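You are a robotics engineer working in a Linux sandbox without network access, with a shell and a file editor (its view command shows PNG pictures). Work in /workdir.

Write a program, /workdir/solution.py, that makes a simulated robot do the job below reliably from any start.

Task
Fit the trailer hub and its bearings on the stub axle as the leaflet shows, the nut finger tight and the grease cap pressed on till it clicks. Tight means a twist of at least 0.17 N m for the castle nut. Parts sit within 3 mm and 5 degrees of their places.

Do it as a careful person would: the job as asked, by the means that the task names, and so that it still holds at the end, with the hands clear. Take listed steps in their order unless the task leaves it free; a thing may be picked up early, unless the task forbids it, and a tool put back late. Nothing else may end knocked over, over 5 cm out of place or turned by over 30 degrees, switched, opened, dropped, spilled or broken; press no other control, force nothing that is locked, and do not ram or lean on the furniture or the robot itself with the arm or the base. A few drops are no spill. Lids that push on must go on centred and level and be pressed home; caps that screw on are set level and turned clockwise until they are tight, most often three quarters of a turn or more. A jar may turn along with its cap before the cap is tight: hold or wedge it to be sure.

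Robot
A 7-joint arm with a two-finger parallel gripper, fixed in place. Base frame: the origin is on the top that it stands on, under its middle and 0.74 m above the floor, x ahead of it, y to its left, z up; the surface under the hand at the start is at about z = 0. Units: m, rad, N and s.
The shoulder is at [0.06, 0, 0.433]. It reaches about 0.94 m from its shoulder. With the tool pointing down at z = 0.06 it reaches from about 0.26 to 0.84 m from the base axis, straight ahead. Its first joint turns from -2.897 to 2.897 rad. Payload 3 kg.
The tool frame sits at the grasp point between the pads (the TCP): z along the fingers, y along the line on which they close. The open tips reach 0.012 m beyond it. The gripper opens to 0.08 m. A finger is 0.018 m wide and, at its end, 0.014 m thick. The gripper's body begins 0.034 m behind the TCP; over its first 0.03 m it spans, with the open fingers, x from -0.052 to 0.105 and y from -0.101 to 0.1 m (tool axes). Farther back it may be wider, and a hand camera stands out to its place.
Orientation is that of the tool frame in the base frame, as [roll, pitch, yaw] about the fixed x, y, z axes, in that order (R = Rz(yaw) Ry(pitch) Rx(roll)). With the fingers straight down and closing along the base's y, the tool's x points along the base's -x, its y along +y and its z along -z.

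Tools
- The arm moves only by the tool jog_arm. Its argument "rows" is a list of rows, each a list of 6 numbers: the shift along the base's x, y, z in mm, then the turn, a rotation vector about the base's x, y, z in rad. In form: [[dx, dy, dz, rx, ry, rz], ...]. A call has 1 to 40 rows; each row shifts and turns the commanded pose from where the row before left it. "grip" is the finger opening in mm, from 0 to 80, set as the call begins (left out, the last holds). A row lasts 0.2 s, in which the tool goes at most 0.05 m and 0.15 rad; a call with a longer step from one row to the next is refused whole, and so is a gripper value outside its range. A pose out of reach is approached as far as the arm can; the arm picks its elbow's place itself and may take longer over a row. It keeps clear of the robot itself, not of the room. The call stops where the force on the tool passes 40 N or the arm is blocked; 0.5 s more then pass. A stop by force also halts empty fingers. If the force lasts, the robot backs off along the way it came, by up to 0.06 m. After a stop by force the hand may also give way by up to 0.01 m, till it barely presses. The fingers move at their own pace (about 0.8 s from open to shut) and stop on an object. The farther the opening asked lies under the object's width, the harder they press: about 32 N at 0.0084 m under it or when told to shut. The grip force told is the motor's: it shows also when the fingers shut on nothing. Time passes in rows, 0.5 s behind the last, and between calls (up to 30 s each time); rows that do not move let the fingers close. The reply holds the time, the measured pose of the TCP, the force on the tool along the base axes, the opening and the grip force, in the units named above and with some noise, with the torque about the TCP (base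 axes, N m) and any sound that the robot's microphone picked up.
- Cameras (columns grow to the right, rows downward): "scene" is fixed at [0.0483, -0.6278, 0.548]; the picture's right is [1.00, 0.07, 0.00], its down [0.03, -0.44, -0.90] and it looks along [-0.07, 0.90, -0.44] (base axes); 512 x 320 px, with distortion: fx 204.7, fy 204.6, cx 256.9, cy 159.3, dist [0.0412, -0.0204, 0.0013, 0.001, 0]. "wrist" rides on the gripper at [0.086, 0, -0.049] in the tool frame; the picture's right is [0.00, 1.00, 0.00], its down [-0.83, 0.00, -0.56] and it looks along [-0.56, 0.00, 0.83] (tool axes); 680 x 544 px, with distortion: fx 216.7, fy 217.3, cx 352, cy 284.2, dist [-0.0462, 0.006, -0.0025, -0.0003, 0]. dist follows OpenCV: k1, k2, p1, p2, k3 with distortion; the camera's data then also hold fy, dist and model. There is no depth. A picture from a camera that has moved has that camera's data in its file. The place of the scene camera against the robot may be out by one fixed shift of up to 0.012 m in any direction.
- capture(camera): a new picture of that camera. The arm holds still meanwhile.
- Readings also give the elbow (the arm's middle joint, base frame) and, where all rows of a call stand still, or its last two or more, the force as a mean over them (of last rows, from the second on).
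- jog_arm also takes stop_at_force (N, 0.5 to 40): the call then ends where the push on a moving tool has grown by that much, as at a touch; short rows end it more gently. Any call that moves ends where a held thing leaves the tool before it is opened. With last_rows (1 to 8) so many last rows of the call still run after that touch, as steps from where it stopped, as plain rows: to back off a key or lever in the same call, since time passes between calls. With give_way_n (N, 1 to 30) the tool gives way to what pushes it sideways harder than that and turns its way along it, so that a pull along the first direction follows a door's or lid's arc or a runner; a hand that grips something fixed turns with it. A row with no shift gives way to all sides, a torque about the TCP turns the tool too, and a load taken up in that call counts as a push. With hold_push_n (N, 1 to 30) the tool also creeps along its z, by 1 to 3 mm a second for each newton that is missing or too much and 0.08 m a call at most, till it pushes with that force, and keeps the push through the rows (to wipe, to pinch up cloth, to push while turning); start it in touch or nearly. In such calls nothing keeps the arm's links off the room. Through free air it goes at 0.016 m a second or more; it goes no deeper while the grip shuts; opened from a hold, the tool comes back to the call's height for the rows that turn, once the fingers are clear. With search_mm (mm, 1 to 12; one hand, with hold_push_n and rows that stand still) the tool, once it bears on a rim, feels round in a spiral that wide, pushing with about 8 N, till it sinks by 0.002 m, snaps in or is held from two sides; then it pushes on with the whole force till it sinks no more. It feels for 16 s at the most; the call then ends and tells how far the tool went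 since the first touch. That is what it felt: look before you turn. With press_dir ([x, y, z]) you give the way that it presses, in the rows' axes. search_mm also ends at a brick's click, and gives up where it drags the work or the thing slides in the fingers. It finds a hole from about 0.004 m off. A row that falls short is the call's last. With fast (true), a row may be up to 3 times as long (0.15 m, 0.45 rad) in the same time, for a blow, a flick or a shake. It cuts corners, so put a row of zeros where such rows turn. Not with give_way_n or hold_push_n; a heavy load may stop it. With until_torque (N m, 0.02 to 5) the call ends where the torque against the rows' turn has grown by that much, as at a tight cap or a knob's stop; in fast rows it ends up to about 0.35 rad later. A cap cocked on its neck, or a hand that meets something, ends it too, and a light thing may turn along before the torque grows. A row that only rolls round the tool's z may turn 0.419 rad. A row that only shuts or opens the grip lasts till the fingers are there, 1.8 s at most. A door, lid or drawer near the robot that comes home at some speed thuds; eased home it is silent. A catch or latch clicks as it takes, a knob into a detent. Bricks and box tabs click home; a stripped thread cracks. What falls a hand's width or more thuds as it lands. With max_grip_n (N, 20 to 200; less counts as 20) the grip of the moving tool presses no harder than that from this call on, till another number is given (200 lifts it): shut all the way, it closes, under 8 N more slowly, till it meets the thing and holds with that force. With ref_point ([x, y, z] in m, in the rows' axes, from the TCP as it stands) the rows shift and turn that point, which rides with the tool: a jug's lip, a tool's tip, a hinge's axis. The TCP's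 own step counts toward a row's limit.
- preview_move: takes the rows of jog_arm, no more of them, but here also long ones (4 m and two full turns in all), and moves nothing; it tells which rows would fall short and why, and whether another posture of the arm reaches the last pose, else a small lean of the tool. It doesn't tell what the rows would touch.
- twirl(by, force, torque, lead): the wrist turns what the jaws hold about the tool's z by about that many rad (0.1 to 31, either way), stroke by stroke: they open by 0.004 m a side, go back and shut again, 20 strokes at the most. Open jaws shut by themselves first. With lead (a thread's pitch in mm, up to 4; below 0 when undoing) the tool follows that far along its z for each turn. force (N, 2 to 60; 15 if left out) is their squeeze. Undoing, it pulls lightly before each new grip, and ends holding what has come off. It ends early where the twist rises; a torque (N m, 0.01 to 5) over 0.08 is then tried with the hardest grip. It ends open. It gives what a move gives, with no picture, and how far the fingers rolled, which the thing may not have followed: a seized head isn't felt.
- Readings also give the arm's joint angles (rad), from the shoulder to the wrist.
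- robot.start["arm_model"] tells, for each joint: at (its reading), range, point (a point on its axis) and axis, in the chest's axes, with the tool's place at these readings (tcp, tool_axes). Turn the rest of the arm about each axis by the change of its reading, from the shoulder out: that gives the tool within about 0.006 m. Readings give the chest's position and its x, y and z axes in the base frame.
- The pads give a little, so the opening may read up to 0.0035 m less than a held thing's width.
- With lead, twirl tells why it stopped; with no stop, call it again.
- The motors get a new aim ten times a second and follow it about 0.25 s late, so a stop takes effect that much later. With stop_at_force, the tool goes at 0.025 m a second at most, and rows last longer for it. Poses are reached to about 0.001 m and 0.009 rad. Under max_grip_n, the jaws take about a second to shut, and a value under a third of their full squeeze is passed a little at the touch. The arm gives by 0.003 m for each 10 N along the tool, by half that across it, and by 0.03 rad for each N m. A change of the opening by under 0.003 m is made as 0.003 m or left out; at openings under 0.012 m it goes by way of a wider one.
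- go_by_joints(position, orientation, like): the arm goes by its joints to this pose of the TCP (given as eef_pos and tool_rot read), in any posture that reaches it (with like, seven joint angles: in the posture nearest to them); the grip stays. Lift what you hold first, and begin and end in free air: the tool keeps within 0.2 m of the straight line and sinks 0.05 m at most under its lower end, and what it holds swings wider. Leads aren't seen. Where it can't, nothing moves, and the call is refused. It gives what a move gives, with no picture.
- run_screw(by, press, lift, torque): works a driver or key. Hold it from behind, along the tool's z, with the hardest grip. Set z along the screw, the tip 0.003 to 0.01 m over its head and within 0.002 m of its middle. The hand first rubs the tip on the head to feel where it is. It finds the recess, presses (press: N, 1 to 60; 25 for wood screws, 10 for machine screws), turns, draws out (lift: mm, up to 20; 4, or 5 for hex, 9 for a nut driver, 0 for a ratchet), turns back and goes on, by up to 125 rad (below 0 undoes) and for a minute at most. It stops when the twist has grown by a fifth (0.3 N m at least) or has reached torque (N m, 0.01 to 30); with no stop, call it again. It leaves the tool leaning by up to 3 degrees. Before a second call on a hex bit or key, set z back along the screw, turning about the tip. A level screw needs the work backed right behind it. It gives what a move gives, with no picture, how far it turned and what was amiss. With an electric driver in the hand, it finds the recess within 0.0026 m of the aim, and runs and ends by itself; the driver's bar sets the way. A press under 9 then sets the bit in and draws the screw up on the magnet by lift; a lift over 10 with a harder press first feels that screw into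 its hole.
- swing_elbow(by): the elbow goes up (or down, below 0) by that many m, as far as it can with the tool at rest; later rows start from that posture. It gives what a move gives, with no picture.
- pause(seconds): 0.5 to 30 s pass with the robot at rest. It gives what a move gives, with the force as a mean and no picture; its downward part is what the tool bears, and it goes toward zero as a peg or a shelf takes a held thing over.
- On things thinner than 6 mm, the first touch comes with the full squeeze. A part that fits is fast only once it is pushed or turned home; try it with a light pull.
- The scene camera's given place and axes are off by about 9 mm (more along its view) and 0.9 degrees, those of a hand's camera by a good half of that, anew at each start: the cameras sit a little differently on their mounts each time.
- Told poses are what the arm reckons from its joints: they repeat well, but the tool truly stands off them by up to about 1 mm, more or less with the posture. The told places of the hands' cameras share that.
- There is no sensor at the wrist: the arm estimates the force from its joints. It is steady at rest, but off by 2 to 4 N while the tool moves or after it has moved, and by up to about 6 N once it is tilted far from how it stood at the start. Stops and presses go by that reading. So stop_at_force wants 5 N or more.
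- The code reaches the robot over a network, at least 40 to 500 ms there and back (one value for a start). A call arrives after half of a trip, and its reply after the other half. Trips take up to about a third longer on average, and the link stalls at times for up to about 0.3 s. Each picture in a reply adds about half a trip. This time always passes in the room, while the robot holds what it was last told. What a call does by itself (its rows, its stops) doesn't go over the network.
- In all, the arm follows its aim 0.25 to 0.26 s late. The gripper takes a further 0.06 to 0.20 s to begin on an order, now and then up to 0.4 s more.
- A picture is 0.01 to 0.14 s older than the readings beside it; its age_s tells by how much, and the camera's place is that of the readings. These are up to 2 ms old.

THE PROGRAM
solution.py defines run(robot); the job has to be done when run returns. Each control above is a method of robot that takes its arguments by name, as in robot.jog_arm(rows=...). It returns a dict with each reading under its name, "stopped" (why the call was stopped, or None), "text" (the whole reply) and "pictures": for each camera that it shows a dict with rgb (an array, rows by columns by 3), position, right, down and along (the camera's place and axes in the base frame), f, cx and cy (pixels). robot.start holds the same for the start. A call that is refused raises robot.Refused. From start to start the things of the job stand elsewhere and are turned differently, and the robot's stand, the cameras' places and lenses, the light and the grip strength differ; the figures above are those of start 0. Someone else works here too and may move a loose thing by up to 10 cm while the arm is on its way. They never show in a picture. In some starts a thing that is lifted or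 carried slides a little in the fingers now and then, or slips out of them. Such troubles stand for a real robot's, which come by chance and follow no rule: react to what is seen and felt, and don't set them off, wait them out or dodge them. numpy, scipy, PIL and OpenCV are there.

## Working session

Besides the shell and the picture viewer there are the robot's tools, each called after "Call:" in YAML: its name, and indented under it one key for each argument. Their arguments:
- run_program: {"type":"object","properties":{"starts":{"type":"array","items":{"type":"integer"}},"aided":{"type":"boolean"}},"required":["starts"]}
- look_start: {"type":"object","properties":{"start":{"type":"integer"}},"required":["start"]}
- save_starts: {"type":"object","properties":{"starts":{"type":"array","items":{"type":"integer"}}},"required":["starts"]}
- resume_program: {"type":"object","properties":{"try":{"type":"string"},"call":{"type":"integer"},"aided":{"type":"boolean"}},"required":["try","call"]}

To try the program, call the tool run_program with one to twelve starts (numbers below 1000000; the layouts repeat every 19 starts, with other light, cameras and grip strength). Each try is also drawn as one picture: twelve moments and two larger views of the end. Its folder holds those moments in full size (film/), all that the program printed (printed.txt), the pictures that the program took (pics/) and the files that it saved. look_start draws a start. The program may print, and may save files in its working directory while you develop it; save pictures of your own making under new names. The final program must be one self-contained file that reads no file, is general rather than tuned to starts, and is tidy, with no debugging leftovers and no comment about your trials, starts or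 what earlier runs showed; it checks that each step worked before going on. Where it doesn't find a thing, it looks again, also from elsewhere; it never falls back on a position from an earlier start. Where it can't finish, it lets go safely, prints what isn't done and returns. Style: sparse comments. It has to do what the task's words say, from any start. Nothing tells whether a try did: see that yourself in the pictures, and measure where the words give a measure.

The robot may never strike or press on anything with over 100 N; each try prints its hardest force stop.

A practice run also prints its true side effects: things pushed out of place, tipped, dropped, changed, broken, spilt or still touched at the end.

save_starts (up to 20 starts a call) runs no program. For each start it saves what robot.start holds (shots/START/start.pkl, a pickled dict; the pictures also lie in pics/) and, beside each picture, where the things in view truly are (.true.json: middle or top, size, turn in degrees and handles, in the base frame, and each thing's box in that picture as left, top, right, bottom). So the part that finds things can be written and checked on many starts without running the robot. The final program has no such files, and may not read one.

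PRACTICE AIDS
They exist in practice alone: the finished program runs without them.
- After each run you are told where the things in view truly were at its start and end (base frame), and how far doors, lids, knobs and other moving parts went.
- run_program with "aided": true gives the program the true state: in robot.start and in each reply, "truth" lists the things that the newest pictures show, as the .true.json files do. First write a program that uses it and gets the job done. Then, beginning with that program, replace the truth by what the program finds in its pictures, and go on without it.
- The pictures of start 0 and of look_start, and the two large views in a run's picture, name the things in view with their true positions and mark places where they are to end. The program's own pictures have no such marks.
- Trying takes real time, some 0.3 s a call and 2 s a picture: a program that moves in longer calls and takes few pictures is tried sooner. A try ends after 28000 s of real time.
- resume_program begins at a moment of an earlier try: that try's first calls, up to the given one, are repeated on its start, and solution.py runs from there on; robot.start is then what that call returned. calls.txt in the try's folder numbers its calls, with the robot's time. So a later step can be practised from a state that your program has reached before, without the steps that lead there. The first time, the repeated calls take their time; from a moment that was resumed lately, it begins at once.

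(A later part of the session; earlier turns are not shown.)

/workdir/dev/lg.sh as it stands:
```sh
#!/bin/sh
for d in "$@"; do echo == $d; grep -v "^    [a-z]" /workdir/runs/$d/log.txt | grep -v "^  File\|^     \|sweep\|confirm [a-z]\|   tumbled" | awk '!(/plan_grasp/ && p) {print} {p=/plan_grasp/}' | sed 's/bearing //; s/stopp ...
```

```bash
cd /workdir && dev/lg.sh 030_start60 030_start61
```

```text
== 030_start60
32 survey [ 0.35   -0.1856  1.5688] [ 1.2 -0.8  5.   5.1 -1.5 -1.8] 
== goal large -1.0
  unwound [ 0.7  0.4 -1.   2.8  1.2  0.4  0.7] [-0.6  0.2 -0.   2.2  0.   0.7 -0.8]
60 plan_grasp gap 0.019 yaw -1.78 pitch -2.71 lean 0.44
88 pick large width 0.0435 force 17.1 offset [1.  0.  7.6]
113 lay_down [ 0.67  -0.186] lean 1.61
134 likeliest merit 1.60 large sc 1.30 tilt 180 at [0.678, -0.161, 0.008]
== goal large 1.0
134 plan_grasp gap 0.051 yaw -1.49 pitch -2.71 lean 0.44
154 pick large width 0.0434 force 16.2 offset [ 1.1 -0.3  8.7]
179 lay_down [ 0.67  -0.186] lean 1.61
201 likeliest merit 1.32 large sc 1.05 tilt 0 at [0.678, -0.157, 0.008] err [0.5, -0.4, 0.0] true tilt 0
== goal castle nut -1.0
201 plan_grasp gap 0.005 yaw 2.55 pitch -2.71 lean 0.44
219 confirm None
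219 pick FAILED castle nut
238 likeliest merit 1.51 castle nut sc 1.16 tilt 0 at [0.431, -0.281, 0.008] err [-0.5, -0.9, -0.5] true tilt 0
238 plan_grasp gap 0.008 yaw 3.31 pitch -2.71 lean 0.44
268 pick castle nut width 0.0236 force 17.8 offset [0.9 0.6 8.2]
288 lay_down [ 0.67  -0.026] lean 1.14
303 likeliest merit 1.11 castle nut sc 0.76 tilt 89 at [0.668, -0.033, 0.012] err [0.3, -1.6, 0.1] true tilt 90
303 plan_grasp gap 0.040 yaw 2.87 pitch -1.57 lean 0.08
342 pick castle nut width 0.0269 force 17.9 offset [ 0.  -0.2  4.9]
358 lay_down [ 0.67  -0.026] lean 1.03
372 likeliest merit 1.99 castle nut sc 1.64 tilt 180 at [0.665, -0.028, 0.008] err [0.5, -0.9, -0.5] true tilt 180
== goal castle nut 1.0
372 plan_grasp gap 0.033 yaw -1.50 pitch -2.71 lean 0.44
393 pick castle nut width 0.0271 force 17.3 offset [ 1.2 -0.1  8.4]
415 lay_down [0.67  0.014] lean 1.13
435 likeliest merit 1.04 castle nut sc 0.69 tilt 90 at [0.624, 0.062, 0.011] err [0.0, -0.4, -0.6] true tilt 90
435 plan_grasp gap -0.003 yaw 3.09 pitch -1.57 lean 0.02
466 pick castle nut width 0.0266 force 18.1 offset [0.1 0.2 5.6]
486 lay_down [ 0.67  -0.026] lean 1.02
501 likeliest merit 1.49 castle nut sc 1.14 tilt 0 at [0.677, -0.023, 0.008] err [0.5, -0.9, -0.5] true tilt 0
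== 030_start61
34 survey [ 0.3503 -0.1859  1.5679] [ -1.5   3.6  -8.   -6.2  -8.6 -10.2] 
== goal large -1.0
  unwound [ 0.8  0.5 -1.1  2.8  1.3  0.5  0.6] [-0.5  0.2 -0.1  2.2  0.   0.7 -0.8]
62 plan_grasp gap 0.034 yaw -0.17 pitch -2.71 lean 0.44
87 pick large width 0.0432 force 17.0 offset [ 1.1 -0.2  8.4]
109 lay_down [ 0.59  -0.026] lean 1.61
130 likeliest merit 1.62 large sc 1.27 tilt 180 at [0.599, -0.052, 0.008] err [0.3, -0.9, 0.0] true tilt 180
== goal large 1.0
130 plan_grasp gap 0.068 yaw 3.06 pitch -2.71 lean 0.44
151 pick large width 0.0442 force 18.0 offset [1.8 0.8 7.5]
174 lay_down [ 0.67  -0.066] lean 1.60
191 likeliest merit 1.36 large sc 1.01 tilt 0 at [0.664, -0.062, 0.008] err [0.0, -1.7, 0.0] true tilt 0
== goal castle nut -1.0
191 plan_grasp gap 0.007 yaw -1.04 pitch -2.71 lean 0.44
220 pick castle nut width 0.0236 force 17.7 offset [ 1.9 -0.   8.4]
244 lay_down [ 0.51  -0.106] lean 1.13
266 likeliest merit 0.96 castle nut sc 0.65 tilt 171 at [0.506, -0.103, 0.015] err [-0.5, -2.4, 3.2] true tilt 90
296 overview [-0.5  0.2 -0.   2.2  0.   0.7 -3. ]
296 likeliest merit 1.71 castle nut sc 1.48 tilt 34 at [0.615, 0.135, 0.015] err [109.3, 236.1, 2.6] true tilt 90
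332 likeliest merit 0.72 castle nut sc 0.72 tilt 62 at [0.615, 0.143, 0.023] err [109.3, 244.1, 10.6] true tilt 90
366 overview [-0.1  0.3 -0.5  2.2  0.2  0.7 -3.3]
366 likeliest merit 1.41 castle nut sc 1.26 tilt 91 at [-0.144, -0.127, 0.01] err [-649.7, -26.4, -1.9] true tilt 90
393 likeliest merit 1.14 castle nut sc 1.14 tilt 96 at [-0.199, -0.154, 0.016] err [-704.7, -52.9, 4.4] true tilt 90
  unwound [ 0.8  0.4 -1.1  2.8  1.2  0.4  0.6] [-0.6  0.2 -0.   2.2  0.   0.7 -0.8]
414 plan_grasp gap -0.041 yaw 0.93 pitch 0.87 lean 0.60
453 confirm None
453 pick FAILED castle nut
476 likeliest merit 1.22 castle nut sc 1.22 tilt 97 at [-0.274, -0.138, 0.005] err [-780.2, -37.4, -7.4] true tilt 90
476 plan_grasp gap -0.024 yaw 1.18 pitch 1.13 lean 0.32
530 confirm None
530 pick FAILED castle nut
552 likeliest merit 1.69 castle nut sc 1.57 tilt 22 at [-0.181, -0.251, 0.01] err [-686.7, -150.4, -2.3] true tilt 90
552 plan_grasp gap -0.008 yaw -0.99 pitch -2.36 lean 0.41
577 confirm None
577 pick FAILED castle nut
596 likeliest merit 1.33 castle nut sc 1.15 tilt 92 at [-0.29, -0.133, 0.013] err [-796.2, -32.4, 1.1] true tilt 90
== goal castle nut 1.0
596 plan_grasp gap -0.023 yaw 1.23 pitch -2.01 lean 0.39
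618 confirm None
618 pick FAILED castle nut
640 likeliest merit 1.19 castle nut sc 1.19 tilt 95 at [-0.24, -0.139, 0.013] err [-746.0, -37.7, 1.4] true tilt 90
640 pick FAILED castle nut
665 likeliest merit 1.28 castle nut sc 1.18 tilt 19 at [-0.255, -0.254, 0.011] err [-760.7, -153.4, -1.3] true tilt 90
665 plan_grasp gap -0.025 yaw 1.04 pitch 0.00 lean 0.33
686 confirm None
686 pick FAILED castle nut
707 likeliest merit 1.07 castle nut sc 0.99 tilt 95 at [-0.276, -0.165, 0.001] err [-782.2, -63.7, -11.2] true tilt 90
707 plan_grasp gap -0.026 yaw 1.06 pitch -1.48 lean 0.17
736 confirm None
736 pick FAILED castle nut
757 likeliest merit 1.55 castle nut sc 1.45 tilt 23 at [-0.197, -0.253, 0.004] err [-703.0, -151.9, -8.0] true tilt 90
```

```bash
cd /workdir && wc -l src/*.py dev/*.py && cat src/a_cam.py src/b1_axle.py
```

```text
   105 src/a_cam.py
   103 src/b1_axle.py
    13 src/b2_bench.py
    11 src/b3_edges.py
    86 src/b4_parts.py
    97 src/b5_find.py
   132 src/c_arm.py
   100 src/d_room.py
   458 src/e_job.py
   152 dev/aided1.py
   167 dev/aided2.py
    35 dev/collect1.py
    11 dev/crops.py
    29 dev/data.py
    19 dev/e1.py
    15 dev/e10.py
    12 dev/e11.py
     8 dev/e12.py
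    18 dev/e13.py
    10 dev/e14.py
    26 dev/e2.py
    21 dev/e3.py
    19 dev/e4.py
    32 dev/e5.py
    32 dev/e6.py
    13 dev/e7.py
    17 dev/e8.py
    11 dev/e9.py
    22 dev/geo.py
    28 dev/hough.py
    15 dev/kin.py
    49 dev/lib0.py
     9 dev/m1.py
    32 dev/m2.py
    16 dev/plate0.py
     9 dev/recal.py
    13 dev/sheet.py
     6 dev/shots.py
    71 dev/spy.py
    13 dev/t_cal.py
    24 dev/t_cal2.py
    20 dev/t_err.py
    22 dev/t_find.py
    21 dev/t_hunt.py
    14 dev/t_lie.py
    22 dev/t_match.py
    19 dev/t_nut.py
     9 dev/t_q2.py
    22 dev/t_survey.py
    13 dev/t_v.py
  2221 total
"""Fits the trailer hub on its stub axle: seal, bearing, hub, bearing, washer, nut, cap."""
from contextlib import suppress
from functools import cached_property
from itertools import product

import cv2
import numpy as np
from scipy import ndimage
from scipy.optimize import least_squares
from scipy.spatial.transform import Rotation

UP = np.array([0.0, 0.0, 1.0])
SHOULDER = np.array([0.06, 0.0])


class Trouble(Exception):
    """A step that cannot be finished."""


class OutOfReach(Trouble):
    """None of the poses that would do can be reached."""


class Dropped(Exception):
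    """The held part has left the fingers."""


def turn(vector):
    return Rotation.from_rotvec(vector).as_matrix()


def flat(angle):
    return np.array([np.cos(angle), np.sin(angle), 0.0])


def at(xy, z):
    return np.array([xy[0], xy[1], z])


def wrap(angle, period=2 * np.pi):
    return (angle + period / 2) % period - period / 2


class View:
    """A picture with its camera; `mount` corrects the told pose (shift and turn in the camera's axes)."""

    def __init__(self, picture, mount=np.zeros(6)):
        self.picture = picture
        self.rgb = picture["rgb"]
        u, _, v = np.linalg.svd(np.array([picture["right"], picture["down"], picture["along"]]))
        self.told = u @ v
        self.focal = np.array([picture["f"], picture.get("fy", picture["f"])])
        self.middle = np.array([picture["cx"], picture["cy"]])
        self.dist = np.asarray(picture.get("dist", np.zeros(5)), float)
        self.remount(mount)

    def remount(self, mount):
        self.eye = self.picture["position"] + mount[:3] @ self.told
        self.axes = turn(mount[3:]) @ self.told

    @cached_property
    def edges(self):
        return edge_field(self.rgb, 0.7)

    @cached_property
    def bench(self):
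        return bench_likeness(self.rgb)

    def project(self, points):
        q = (points - self.eye) @ self.axes.T
        depth = np.maximum(q[..., 2], 1e-4)
        x, y = q[..., 0] / depth, q[..., 1] / depth
        r2 = x * x + y * y
        k1, k2, p1, p2, k3 = self.dist
        gain = 1 + r2 * (k1 + r2 * (k2 + r2 * k3))
        uv = np.stack([x * gain + 2 * p1 * x * y + p2 * (r2 + 2 * x * x),
                       y * gain + p1 * (r2 + 2 * y * y) + 2 * p2 * x * y], -1) * self.focal + self.middle
        uv[r2 > 6] = -1000
        return uv

    def inside(self, uv):
        height, width = self.rgb.shape[:2]
        return (uv[..., 0] > 1) & (uv[..., 0] < width - 2) & (uv[..., 1] > 1) & (uv[..., 1] < height - 2)

    def sample(self, image, uv):
        shape = uv.shape[:-1]
        uv = uv.astype(np.float32).reshape(-1, shape[-1], 2)
        return cv2.remap(image, uv, None, cv2.INTER_LINEAR).reshape(shape + image.shape[2:])


class Grid:
    """A square, level map round a point: rows run along y, columns along x."""

    def __init__(self, centre, half, step):
        self.step = step
        self.size = 2 * int(round(half / step)) + 1
        self.corner = np.asarray(centre[:2], float) - step * (self.size // 2)

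    def points(self, z):
        line = np.arange(self.size) * self.step
        x, y = np.meshgrid(self.corner[0] + line, self.corner[1] + line)
        return np.stack([x, y, np.full_like(x, z)], -1)

    def place(self, column, row):
        return self.corner + self.step * np.array([column, row])


PLATE_HALF, PLATE_TOP = 0.065, 0.009
AXLE_TOP, FLANGE_TOP, PEG_SHOULDER = 0.114, 0.063, 0.016


def find_plate(view):
    """Middle and turn of the axle's blue base plate, or None."""
    grid = Grid([0.3, 0.0], 0.9, 0.003)
    uv = view.project(grid.points(PLATE_TOP))
    red, green, blue = np.moveaxis(view.sample(view.rgb, uv).astype(np.float32) + 8, -1, 0)
    best = None
    for limit in (0.1, 0.2, 0.32):
        mask = (np.log(blue / green) > 0.6 * limit) & (np.log(blue / red) > 0.15 + limit) & view.inside(uv)
        mask = cv2.morphologyEx(mask.astype(np.uint8), cv2.MORPH_OPEN, np.ones((2, 2)))
        for outline in cv2.findContours(mask, cv2.RETR_EXTERNAL, cv2.CHAIN_APPROX_SIMPLE)[0]:
            (column, row), sides, degrees = cv2.minAreaRect(outline)
            misfit = np.abs(np.array(sides) * grid.step - 2 * PLATE_HALF).max()
            if misfit > 0.025 or cv2.contourArea(cv2.convexHull(outline)) < 0.8 * sides[0] * sides[1]:
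                continue
            angles = np.linspace(0, 2 * np.pi, 40)
            ring = np.rint(np.array([[row], [column]]) + 0.11 / grid.step * np.array([np.sin(angles), np.cos(angles)]))
            ring = tuple(np.clip(ring, 0, grid.size - 1).astype(int))
            if np.mean(green[ring] > 1.1 * red[ring]) > 0.4 and (best is None or misfit < best[0]):
                best = misfit, np.r_[grid.place(column, row), np.radians(degrees)]


def nearest_edges(view, image, points, outward, reach, signed=False):
    """Where the picture's strongest edge lies beside each point of an outline."""
    uv = view.project(points)
    along = view.project(points + 1e-4 * outward) - uv
    normal = along[:, ::-1] * [1, -1] / np.linalg.norm(along, axis=1, keepdims=True)
    offsets = np.arange(-reach - 1, reach + 1.01, 0.5)
    profile = view.sample(image, uv[:, None] + offsets[:, None] * normal[:, None])
    slope = profile[:, 2:] - profile[:, :-2]
    slope = slope if signed else np.linalg.norm(slope, axis=-1)
    peak = slope[:, 1:-1].argmax(1) + 1
    before, top, after = (slope[np.arange(len(uv)), peak + k] for k in (-1, 0, 1))
    shift = offsets[peak + 1] + 0.25 * (before - after) / np.minimum(before - 2 * top + after, -1e-6)
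    found = view.inside(uv) & (top >= np.maximum(before, after)) & (top > 0.3 * np.median(top))
    return uv + shift[:, None] * normal, normal, found


def plate_outline(plate, eye):
    """Points of the plate's top edges that stand against the bench, in the plate's frame, and their tangents."""
    points, tangents = [], []
    for side in np.arange(4) * np.pi / 2:
        if (eye - at(plate, 0)) @ flat(side + plate[2]) < PLATE_HALF - 0.003:
            tangent = flat(side + np.pi / 2)
            points += [PLATE_HALF * flat(side) + s * tangent + PLATE_TOP * UP for s in np.linspace(-0.055, 0.055, 24)]
            tangents += [tangent] * 24
    return np.array(points), np.array(tangents)


def axle_outline(plate, eye):
    """Points of the axle's silhouette, in the plate's frame, and their tangents."""
    offset = eye[:2] - plate[:2]
    facing = np.arctan2(offset[1], offset[0]) - plate[2]
    points, tangents = [], []
    for radius, z, middle, half in AXLE_ARCS:
        for angle in facing + middle + np.linspace(-half, half, 16):
            points.append(radius * flat(angle) + z * UP)
            tangents.append(flat(angle + np.pi / 2))
    for radius, low, high in AXLE_SIDES:
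        for side in (-1, 1):
            angle = facing + side * np.arccos(min(1, radius / np.linalg.norm(offset)))
            points += [radius * flat(angle) + z * UP for z in np.linspace(low, high, 6)]
            tangents += [UP] * 6
    return np.array(points), np.array(tangents)


AXLE_ARCS = [(0.022, PLATE_TOP, 0, 1.2), (0.0066, AXLE_TOP - 0.001, np.pi, 1.0)]
AXLE_SIDES = [(0.022, 0.015, 0.031), (0.0095, 0.075, 0.096)]


def calibrate(views, plate, mount):
    """Fits the plate's pose and the hand camera's mounting error to the outlines in all views."""
    state = np.r_[plate, mount]
    colours = [cv2.GaussianBlur(view.rgb.astype(np.float32), (0, 0), 0.7) for view in views]

    def placed(points, state):
        return points @ turn(state[2] * UP).T + at(state, 0)

    def misses(state):
        found = [state[3:6] / 0.004 * 0.3, state[6:] / 0.008 * 0.3]
        for view, points, targets, normals in marks:
            view.remount(state[3:])
            found.append(((view.project(placed(points, state)) - targets) * normals).sum(1))
        return np.concatenate(found)

    for reach in (14, 7, 3, 2, 1.5):
        marks = []
        for view, colour in zip(views, colours):
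            view.remount(state[3:])
            outlines = [(plate_outline, colour[..., 2] - colour[..., 1], True)] + [(axle_outline, colour, False)] * (reach < 4)
            for outline, image, signed in outlines:
                points, tangents = outline(state, view.eye)
                tangents = tangents @ turn(state[2] * UP).T
                targets, normals, found = nearest_edges(view, image, placed(points, state), tangents, reach, signed)
                marks.append((view, points[found], targets[found], normals[found]))
        state = least_squares(misses, state, loss="cauchy", f_scale=reach / 4, x_scale=0.001).x
    return state[:3], state[3:], np.median(np.abs(misses(state)))
```

```bash
cd /workdir && cat src/b2_bench.py src/b3_edges.py src/b4_parts.py src/b5_find.py
```

```text
def bench_likeness(rgb):
    """Per pixel, from 0 to 1: how much it has the green of the bench top."""
    red, green, blue = np.moveaxis(np.log(cv2.GaussianBlur(rgb.astype(np.float32), (0, 0), 0.8) + 5), -1, 0)
    tint = green - (red + blue) / 2
    sure = (green - red > 0.08) & (green - blue > -0.03) & (tint > 0.08)
    if sure.mean() < 0.01:
        return np.zeros(rgb.shape[:2], np.float32)
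    likeness = np.minimum.reduce([(tint / np.median(tint[sure]) - 0.25) / 0.4,
                                  ((green - red) / np.median((green - red)[sure]) - 0.05) / 0.35,
                                  (green - blue - np.median((green - blue)[sure]) + 0.4) / 0.15])
    return np.clip(likeness, 0, 1).astype(np.float32)


def edge_field(rgb, blur):
    """Per pixel the doubled direction of the colour edge there, its length near 1 on a clear edge."""
    logs = np.log(cv2.GaussianBlur(rgb.astype(np.float32), (0, 0), blur) + 12)
    colour = logs @ np.array([[0.3, 1.6, 0.6], [0.5, -1.6, 0.6], [0.2, 0.0, -1.2]], np.float32)
    dx, dy = cv2.Sobel(colour, -1, 1, 0), cv2.Sobel(colour, -1, 0, 1)
    xx, yy, xy = (dx * dx).sum(-1), (dy * dy).sum(-1), (dx * dy).sum(-1)
    energy = xx + yy
    level = 0.6 * energy + 0.4 * cv2.GaussianBlur(energy, (0, 0), 2.5 * blur) + 4 * np.median(energy)
    return np.stack([xx - yy, 2 * xy], -1) / level[..., None]


# A shape is a table of edge points in mm: place, tangent, the two surfaces' normals, and 1 if it shows only in profile.
def rim(radius, z, face, outer=True, middle=(0, 0), count=32):
    return [np.r_[at(middle, z) + radius * flat(a), flat(a + np.pi / 2), face * UP if face else flat(a),
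                  flat(a) if outer else face * UP, 0] for a in np.arange(count) * 2 * np.pi / count]


def wall(low, high):
    """The profile of a round side between two (radius, z)."""
    slope = (high[0] - low[0]) / (high[1] - low[1])
    return [np.r_[radius * flat(a) + z * UP, slope * flat(a) + UP, flat(a - np.pi / 24) - slope * UP, flat(a + np.pi / 24) - slope * UP, 1]
            for a in np.arange(24) * np.pi / 12 for radius, z in np.linspace(low, high, 6)[1:-1]]


def nut_edges():
    edges = rim(7.4, 0, -1, False) + rim(7.4, 10.5, 1, False, count=12)
    for a in np.arange(6) * np.pi / 3:
        out, along = flat(a), flat(a + np.pi / 2)
        edges += [np.r_[12.1 * out + s * along + 0.5 * UP, along, -UP, out, 0] for s in np.linspace(-5, 5, 5)]
        edges += [np.r_[12.1 * out + s * along + 10.5 * UP, along, UP, UP, 0] for s in (-5.3, 5.3)]
        edges += [np.r_[12.0 * out + s * along + 15 * UP, along, UP, out, 0] for s in (-2.5, 0, 2.5)]
        edges += [np.r_[7.8 * out + s * along + 15 * UP, along, UP, UP, 0] for s in (-2, 2)]
        edges += [np.r_[10 * out + s * along + 15 * UP, out, UP, UP, 0] for s in (-3.5, 3.5)]
        edges += [np.r_[13.9 * flat(a + np.pi / 6) + z * UP, UP, out, flat(a + np.pi / 3), 1] for z in (2, 5, 8)]
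    return edges


class Part:
    """Sizes in m: `width` between the jaws, `grasp` the TCP over its foot, `seat` its top when fitted.

    `likeness` is how well a true sighting matches `edges`; `period` is the turn after which it looks the same.
    """

    def __init__(self, name, radius, height, width, grasp, seat, likeness, edges, period=None):
        self.name, self.radius, self.height, self.width = name, radius, height, width
        self.grasp, self.seat, self.likeness, self.period = grasp, seat, likeness, period
        self.edges = np.array(edges)
        self.edges[:, :3] = self.edges[:, :3] / 1000 - height / 2 * UP

    def rise(self, rotation):
        """Height of its middle over its lowest point."""
        return max(-(self.edges[:, :3] @ rotation[2]).min(), abs(rotation[2, 2]) * self.height / 2)


SEAL = Part("oil seal", 0.024, 0.009, 0.048, 0.0132, 0.043, 1.0,
            rim(24, 9, 1) + rim(15.3, 9, 1, False) + rim(19.3, 9, 1, False) + rim(24, 0.5, -1) + rim(15.3, 0, -1, False)
            + wall((24, 0), (24, 9)))
LARGE = Part("large bearing", 0.0225, 0.016, 0.0435, 0.0132, 0.060, 0.82,
             rim(19.2, 16, 1, False) + rim(12.5, 15.7, 1, False) + rim(22, 1, -1) + rim(12.5, 0.3, -1, False)
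             + wall((22.3, 1), (20.5, 15)))
HUB = Part("hub", 0.06, 0.06, 0.052, 0.052, 0.095, 0.63,
           rim(22.8, 60, 1) + rim(19.6, 60, 1, False) + rim(26.1, 52, 0) + rim(60.2, 28, 1, count=64) + rim(26.1, 28.5, 0)
           + rim(60.2, 21, -1, False)
           + [edge for x in (-35, 35) for y in (-35, 35) for edge in rim(5.7, 54, 1, middle=(x, y), count=12)], np.pi / 2)
SMALL = Part("small bearing", 0.019, 0.014, 0.037, 0.0145, 0.098, 0.95,
             rim(18.3, 14, 1) + rim(9.9, 13.7, 1, False) + rim(17, 1.5, 0) + rim(15.7, 0, -1, False) + rim(9.9, 0.3, -1, False)
             + wall((17, 1), (18.7, 13)))
WASHER = Part("washer", 0.017, 0.004, 0.033, 0.010, 0.102, 1.05,
              rim(17.1, 4, 1) + rim(8.3, 4, 1, False) + rim(17.1, 0, -1) + rim(8.3, 0, -1, False))
NUT = Part("castle nut", 0.014, 0.015, 0.024, 0.0132, 0.117, 0.65, nut_edges(), np.pi / 3)
CAP = Part("grease cap", 0.026, 0.036, 0.051, 0.025, 0.123, 0.92,
           rim(23.3, 36, 1, False) + rim(25.7, 33, 0) + rim(26.2, 0.5, -1) + rim(23, 0, -1, False) + wall((26, 0), (25.8, 33)))
PARTS = [SEAL, LARGE, HUB, SMALL, WASHER, NUT, CAP]


def showing(view, edges, centres, rotation):
    """For each centre, the edge points' places and which of them face the camera."""
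    places = centres[:, None] + edges[:, :3] @ rotation.T
    first, second = (((view.eye - places) * (edges[:, k:k + 3] @ rotation.T)).sum(-1) > 0 for k in (6, 9))
    return places, np.where(edges[:, 12] > 0, first != second, first | second)


def match(views, part, centres, rotation):
    """For each centre: how well the pictures' edges follow the part's, from 0 to 1, and how much edge that rests on."""
    total = weight = 0
    for view in views:
        edges = part.edges[showing(view, part.edges, centres[::len(centres) // 20 + 1], rotation)[1].any(0)]
        places, seen = showing(view, edges, centres, rotation)
        uv = view.project(places)
        du, dv = np.moveaxis(view.project(places + 1e-4 * edges[:, 3:6] @ rotation.T) - uv, -1, 0)
        field = view.sample(view.edges, uv)
        response = (field[..., 0] * (dv * dv - du * du) - 2 * field[..., 1] * du * dv) / (du * du + dv * dv + 1e-12)
        share = seen * view.inside(uv) / np.linalg.norm(view.eye - centres, axis=1, keepdims=True) ** 2
        total, weight = total + (response * share).sum(1), weight + share.sum(1)
    return total / (weight + 1e-9), weight


class Sighting:
    """A part's middle, its rotation from upright, and the score of that: near 1 for a true sighting."""

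    def __init__(self, part, centre, rotation, score):
        self.part, self.centre, self.rotation, self.score = part, centre, rotation, score
        self.xy = centre[:2]
        self.tilt = np.arccos(np.clip(rotation[2, 2], -1, 1))
        self.foot, self.top = centre[2] - part.rise(rotation), centre[2] + part.rise(-rotation)


def best_of(sightings):
    return max(sightings, key=lambda seen: seen.score)


def scores_at(views, part, centres, rotation):
    batches = np.array_split(centres, len(centres) // 500 + 1)
    return np.concatenate([match(views, part, batch, rotation)[0] for batch in batches]) / part.likeness


def best_at(views, part, centres, rotation):
    scores = scores_at(views, part, centres, rotation)
    return Sighting(part, centres[scores.argmax()], rotation, scores.max())


def patch(xy, z, half, step):
    return Grid(xy, half, step).points(z).reshape(-1, 3)


def polish(views, seen, free=False):
    """Climbs to the best match nearby; unless `free`, the part keeps its height and tilt."""
    shifts = np.array(list(product((-1, 0, 1), (-1, 0, 1), (-1, 0, 1) if free else (0,))))
    axes = [UP] * bool(seen.part.period) + [flat(0), flat(np.pi / 2)] * free
    for step in (0.001, 0.0005, 0.00025):
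        turns = [np.eye(3)] + [turn(side * 80 * step * axis) for axis in axes for side in (-1, 1)]
        for _ in range(12):
            before = seen.score
            seen = best_of(best_at(views, seen.part, seen.centre + step * shifts, seen.rotation @ change) for change in turns)
            if seen.score < before + 0.001:
                break
    return seen


def find_level(views, part, spots, lie=np.eye(3)):
    """The best sighting of the part standing level on one of `spots`."""
    centres = spots + part.rise(lie) * UP
    spins = [lie @ turn(angle * UP) for angle in np.arange(24) * part.period / 24] if part.period else [lie]
    seen = best_of(best_at(views, part, centres, spin) for spin in spins[::6 if part is NUT else 24])
    near = patch(seen.xy, seen.centre[2], 0.001, 0.001)
    return polish(views, best_of(best_at(views, part, near, spin) for spin in spins))


OVER = turn(np.pi * flat(0))


def tipped(angle, count):
    return [turn(heading * UP) @ turn(angle * flat(np.pi / 2)) for heading in np.arange(count) * 2 * np.pi / count]


def evidence(views, seen):
    """Unlike the score, this does not favour a lie for showing few edges."""
    mean, amount = match(views, seen.part, seen.centre[None], seen.rotation)
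    plain_side_up = seen.part is NUT and seen.tilt > 2.2
    return ((mean - 0.35 * seen.part.likeness) * amount)[0] * (0.7 if plain_side_up else 1)


def find_either_way_up(views, part, spots):
    upright, inverted = find_level(views, part, spots), find_level(views, part, spots, OVER)
    return inverted if part not in (SEAL, WASHER) and evidence(views, inverted) > 1.05 * evidence(views, upright) else upright


def find_lie(views, part, spots):
    """The best sighting of the part near one place, in any lie: upright unless another fits clearly better."""
    level = find_either_way_up(views, part, spots)
    lies = tipped(np.pi / 2, 24) + [lie for angle in (0.35, 0.8, np.pi - 0.8, np.pi - 0.35) for lie in tipped(angle, 12)]
    starts = sorted((best_at(views, part, spots + part.rise(lie) * UP, lie) for lie in lies), key=lambda start: -evidence(views, start))
    other = max((polish(views, start, free=True) for start in [level] + starts[:4]), key=lambda seen: evidence(views, seen))
    differs = other.rotation[:, 2] @ level.rotation[:, 2] < np.cos(0.12) or np.linalg.norm(other.centre - level.centre) > 0.003
    seen = other if differs and evidence(views, other) > 1.15 * evidence(views, level) else level
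    if part in (SEAL, WASHER) and seen.tilt > np.pi / 2:
        return Sighting(part, seen.centre, seen.rotation @ OVER, seen.score)
    return seen


def find_among(views, part, spots, odds, tumbled):
    """The likeliest sighting at any of `spots`, and its score with the spot's `odds` added."""
    lies = [np.eye(3)] + ([OVER] + tipped(np.pi / 2, 12)[:7 if len(spots) > 8000 else 12]) * tumbled
    rough = np.max([scores_at(views, part, spots + part.rise(lie) * UP, lie) for lie in lies], 0) + odds
    found = []
    while len(found) < 6 and not (found and found[-1][1] > 1.15):
        offsets = np.abs(spots - spots[rough.argmax()])
        near = (offsets[:, :2].max(1) < 0.011) & (offsets[:, 2] < 0.02)
        seen = (find_lie if tumbled else find_level)(views, part, spots[near])
        found.append((seen, seen.score + odds[np.linalg.norm(spots[:, :2] - seen.xy, axis=1).argmin()]))
        rough[offsets.max(1) < 0.015] = -9
    return max(found, key=lambda pair: pair[1])
```

```bash
cd /workdir && cat src/c_arm.py src/d_room.py
```

```text
CRUISE, HIGH = 0.155, 0.285


def attitude(yaw, lean=np.zeros(3)):
    """Fingers down with the camera looking along `yaw`, then leant by a level rotation vector."""
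    return turn(lean) @ turn(yaw * UP) @ np.diag([-1.0, 1.0, -1.0])


def lean_toward(heading, angle):
    return angle * flat(heading - np.pi / 2)


def heading_and_lean(rotation):
    """The inverse of `attitude`."""
    axis = np.cross(-UP, rotation[:, 2])
    lean = axis / max(np.linalg.norm(axis), 1e-9) * np.arccos(np.clip(-rotation[2, 2], -1, 1))
    level = turn(-lean) @ rotation
    return np.arctan2(-level[1, 0], -level[0, 0]), lean


def bearing_of(xy):
    return np.arctan2(xy[1] - SHOULDER[1], xy[0] - SHOULDER[0])


def lookout(bearing):
    """A place above all that stands on the bench, far enough out for the shoulder not to pass through its singularity."""
    return at(SHOULDER, HIGH) + 0.56 * flat(bearing)


def wrist_yaw(heading, xy):
    """The equal of `heading` that the last joint can take at `xy`, or None."""
    ahead = bearing_of(xy)
    offset = wrap(heading - ahead - 0.8)
    return ahead + 0.8 + offset if abs(offset) < 2.66 else None


def reach_margins(position, rotation):
    """How much nearer to the base, and how much farther out, the wrist could go from this pose."""
    outward, fingers = flat(bearing_of(position)), rotation[:, 2]
    across = outward - (outward @ fingers) * fingers
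    wrist = position - 0.207 * fingers - 0.088 * across / np.linalg.norm(across) - at(SHOULDER, 0.433)
    nearest = np.sqrt(max(0.175 ** 2, 0.232 ** 2 - wrist[2] ** 2))
    return wrist @ outward - nearest, 0.7 - np.linalg.norm(wrist)


class Arm:
    def __init__(self, robot):
        self.robot = robot
        self.mount = np.zeros(6)
        self.yaw = 0.0
        self.note(robot.start)

    def note(self, reply):
        self.reply = reply
        self.position = np.array(reply["eef_pos"], float)
        self.rotation = Rotation.from_euler("xyz", reply["tool_rot"]).as_matrix()
        self.width = reply["grip_width"]
        heading, self.lean = heading_and_lean(self.rotation)
        joints = reply["joint angles"]
        near = joints[0] - joints[6] if np.linalg.norm(self.lean) < 0.3 else self.yaw
        self.yaw = near + wrap(heading - near)
        return reply

    def jog(self, rows, **options):
        return self.note(self.robot.jog_arm(rows=np.asarray(rows, float).tolist(), **options))

    def rows(self, poses, step, swing=0.13):
        """Rows through poses given as (position, yaw, lean), bent round the zone where the wrist would flip."""
        rows, here = [], np.r_[self.position, self.yaw, self.lean]
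        position, rotation = self.position, self.rotation
        for pose in poses:
            change = np.r_[pose] - here
            count = int(max(np.linalg.norm(change[:3]) / step, (abs(change[3]) + np.linalg.norm(change[4:])) / swing)) + 1
            for _ in range(count):
                here = here + change / count
                turned = attitude(here[3], here[4:])
                shift = here[:3] - min(0, reach_margins(here[:3], turned)[0]) * flat(bearing_of(here)) - position
                shift *= min(1, 1.35 * step / max(np.linalg.norm(shift), 1e-9))
                rows.append(np.r_[1000 * shift, Rotation.from_matrix(turned @ rotation.T).as_rotvec()])
                position, rotation = position + shift, turned
        return rows

    def reaches(self, poses):
        rows = self.rows(poses, 0.12, 0.45)
        try:
            answer = self.robot.preview_move(rows=np.array(rows).tolist())
        except self.robot.Refused:
            return False
        return "would fall short" not in answer

    def go(self, position, yaw=None, lean=np.zeros(3), step=0.035, **options):
        """Moves in a straight line; tells whether the move ran through."""
        yaw = self.yaw if yaw is None else yaw
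        rows = self.rows([(position, yaw, lean)], step)
        if "stop_at_force" not in options:
            rows.append(np.zeros(6))
        for first in range(0, len(rows), 40):
            self.yaw += (yaw - self.yaw) * min(1, 40 / (len(rows) - first))
            if self.jog(rows[first:first + 40], **options)["stopped"]:
                return False
        return True

    def creep(self, position, yaw, lean, force=8):
        """Moves slowly enough to meet a hard thing softly; tells whether it got there untouched."""
        return self.go(position, yaw, lean, step=0.0008, stop_at_force=force)

    def settle(self, position, yaw, lean=np.zeros(3)):
        """Moves to a pose and takes up what it lands beside it."""
        for _ in range(3):
            if not self.go(position, yaw, lean):
                return False
            if np.linalg.norm((self.position - position)[:2]) < 0.0005:
                break
        return True

    def unwind(self, bearing):
        """Brings the arm back to its plain posture, elbow up, if it has left it."""
        joints = self.reply["joint angles"]
        if abs(joints[2]) > 1.0 or abs(joints[4]) > 1.3:
            self.go(at(self.position, 0.36), None, self.lean)
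            with suppress(self.robot.Refused):
                self.note(self.robot.go_by_joints(position=at(lookout(bearing), 0.36).tolist(), orientation=[0.0, np.pi, wrap(bearing + 0.8)],
                                                  like=[bearing, 0.2, 0, 1.8, 0, 0.6, -0.8]))
                self.go(lookout(bearing))

    def grip(self, opening, **options):
        self.jog(np.zeros((3, 6)), grip=1000 * opening, **options)

    def look(self):
        return View(self.robot.capture(camera="wrist")["pictures"]["wrist"], self.mount)


def bare_bench(views, grid, z):
    points = grid.points(z)
    return np.max([view.sample(view.bench, view.project(points)) for view in views], 0)


def block(x, y, z):
    """Points that fill a box, about a centimetre apart."""
    lines = [np.linspace(low, high, int(abs(high - low) / 0.011) + 2) for low, high in (x, y, z)]
    return np.stack(np.meshgrid(*lines), -1).reshape(-1, 3)


BODY = np.vstack([block((-0.028, 0.028), (-0.103, 0.103), (-0.1, -0.034)),
                  block((-0.053, -0.028), (-0.022, 0.022), (-0.08, -0.034)),
                  block((0.03, 0.108), (-0.02, 0.02), (-0.08, -0.034)),
                  block((-0.048, 0.048), (-0.048, 0.048), (-0.29, -0.11))[::3]])


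def hand_points(opening):
    half = opening / 2
    finger = np.vstack([block((-0.009, 0.009), (half, half + 0.014), (-0.008, 0.012)),
                        block((-0.011, 0.011), (half + 0.005, half + 0.03), (-0.034, -0.012))])
    return np.vstack([BODY, finger, finger * [1, -1, 1]])


class Room:
    """The bench as surveyed: the axle, the loose parts, and all that is large and not bare bench top."""

    def __init__(self, plate, views):
        self.plate, self.axle = plate, plate[:2]
        self.bolts = [self.axle + 0.075 * flat(plate[2] + (k + 0.5) * np.pi / 2)[:2] for k in range(4)]
        self.parts = {}
        self.stand = None
        self.hub_fitted = False
        self.grid = Grid(self.axle, 0.6, 0.004)
        self.covered = ndimage.binary_opening(bare_bench(views, self.grid, 0.0) < 0.5, iterations=4)
        self.free(self.axle, 0.1)

    def free(self, xy, radius):
        """Takes a known thing's outline off the map of fixed things."""
        self.covered &= np.linalg.norm(self.grid.points(0.0)[..., :2] - xy, axis=-1) > radius
        labels = ndimage.label(self.covered)[0]
        large = np.r_[False, np.bincount(labels.ravel())[1:] * self.grid.step ** 2 > 0.007][labels]
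        self.margins = (ndimage.distance_transform_edt(~large) - ndimage.distance_transform_edt(large)) * self.grid.step

    def margin(self, points):
        """How far points lie from the bench's edge and the large things on it."""
        cell = (np.atleast_2d(points)[:, :2] - self.grid.corner) / self.grid.step
        return ndimage.map_coordinates(self.margins, [cell[:, 1], cell[:, 0]], order=1, mode="nearest")

    def off_plate(self, points):
        local = (points - at(self.axle, 0)) @ turn(self.plate[2] * UP)
        return np.abs(local[:, :2]).max(1) - PLATE_HALF

    def supports(self, part, points):
        """The places on which the part could stand above these points of the bench."""
        from_axle = np.linalg.norm(points[:, :2] - self.axle, axis=1)
        points, from_axle = points[from_axle > 0.025], from_axle[from_axle > 0.025]
        levels = [points + np.outer(self.off_plate(points) < 0, PLATE_TOP * UP)]
        if part is WASHER:
            levels.append(points + PEG_SHOULDER * UP)
        if self.hub_fitted:
            levels.append(points[from_axle < HUB.radius] + FLANGE_TOP * UP)
        return np.vstack(levels)

    def spots(self, views, part, centre, reach):
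        """Where something of the part's size shows, away from the other parts, and how much it stands alone on bare bench."""
        grid = Grid(centre, reach + 0.04, 0.002)
        size = int(1.6 * part.radius / grid.step) | 1
        maps = [bare_bench(views, grid, z) for z in (part.height / 2, min(part.radius, 0.026))]
        bare, round_about = (np.min([cv2.blur(level, (k, k)) for level in maps], 0) for k in (size, 2 * size + 1))
        points = grid.points(0.0)[bare < 0.7]
        keep = (self.margin(points) > -0.07 * (part is HUB)) & (np.abs(points[:, :2] - centre[:2]).max(1) < reach)
        keep &= np.linalg.norm(points[:, :2] - SHOULDER, axis=1) < 0.88
        taken = [(seen.xy, other.radius) for other, seen in self.parts.items() if other is not part]
        for xy, radius in taken + [(bolt, 0.015) for bolt in self.bolts]:
            keep &= np.linalg.norm(points[:, :2] - xy, axis=1) > radius
        spots = self.supports(part, points[keep] if keep.sum() > 20 else patch(centre, 0.0, 0.035, 0.002))
        column, row = ((spots[:, :2] - grid.corner) / grid.step).T
        alone = ndimage.map_coordinates(round_about - bare, [row, column], order=1) * (self.off_plate(spots) > 0.003)
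        if self.stand is not None and part is not WASHER:
            alone *= np.linalg.norm(spots[:, :2] - self.stand, axis=1) > 0.03
        return spots, np.clip(alone, 0, 0.35)

    def gaps(self, points, but=None, axle=True):
        """For each obstacle, how near the points come to it."""
        posts = [(seen.xy, part.radius, seen.top) for part, seen in self.parts.items() if part is not but]
        posts += [(bolt, 0.008, 0.016) for bolt in self.bolts]
        if self.stand is not None:
            posts += [(self.stand, 0.035, 0.006), (self.stand, 0.012, 0.024)]
        if axle:
            posts += [(self.axle, 0.024, 0.045), (self.axle, 0.022, 0.125)] + [(self.axle, HUB.radius, 0.09)] * self.hub_fitted
        gaps = [np.maximum(np.linalg.norm(points[:, :2] - xy, axis=1) - radius, points[:, 2] - top) for xy, radius, top in posts]
        gaps += [self.margin(points) + 0.3 * points[:, 2], np.maximum(self.off_plate(points), points[:, 2] - PLATE_TOP)]
        return np.min(gaps, axis=1)


def crowding(gaps):
    return np.sum(400 * np.maximum(0, 0.006 - gaps) + 15 * np.maximum(0, 0.03 - gaps))
```

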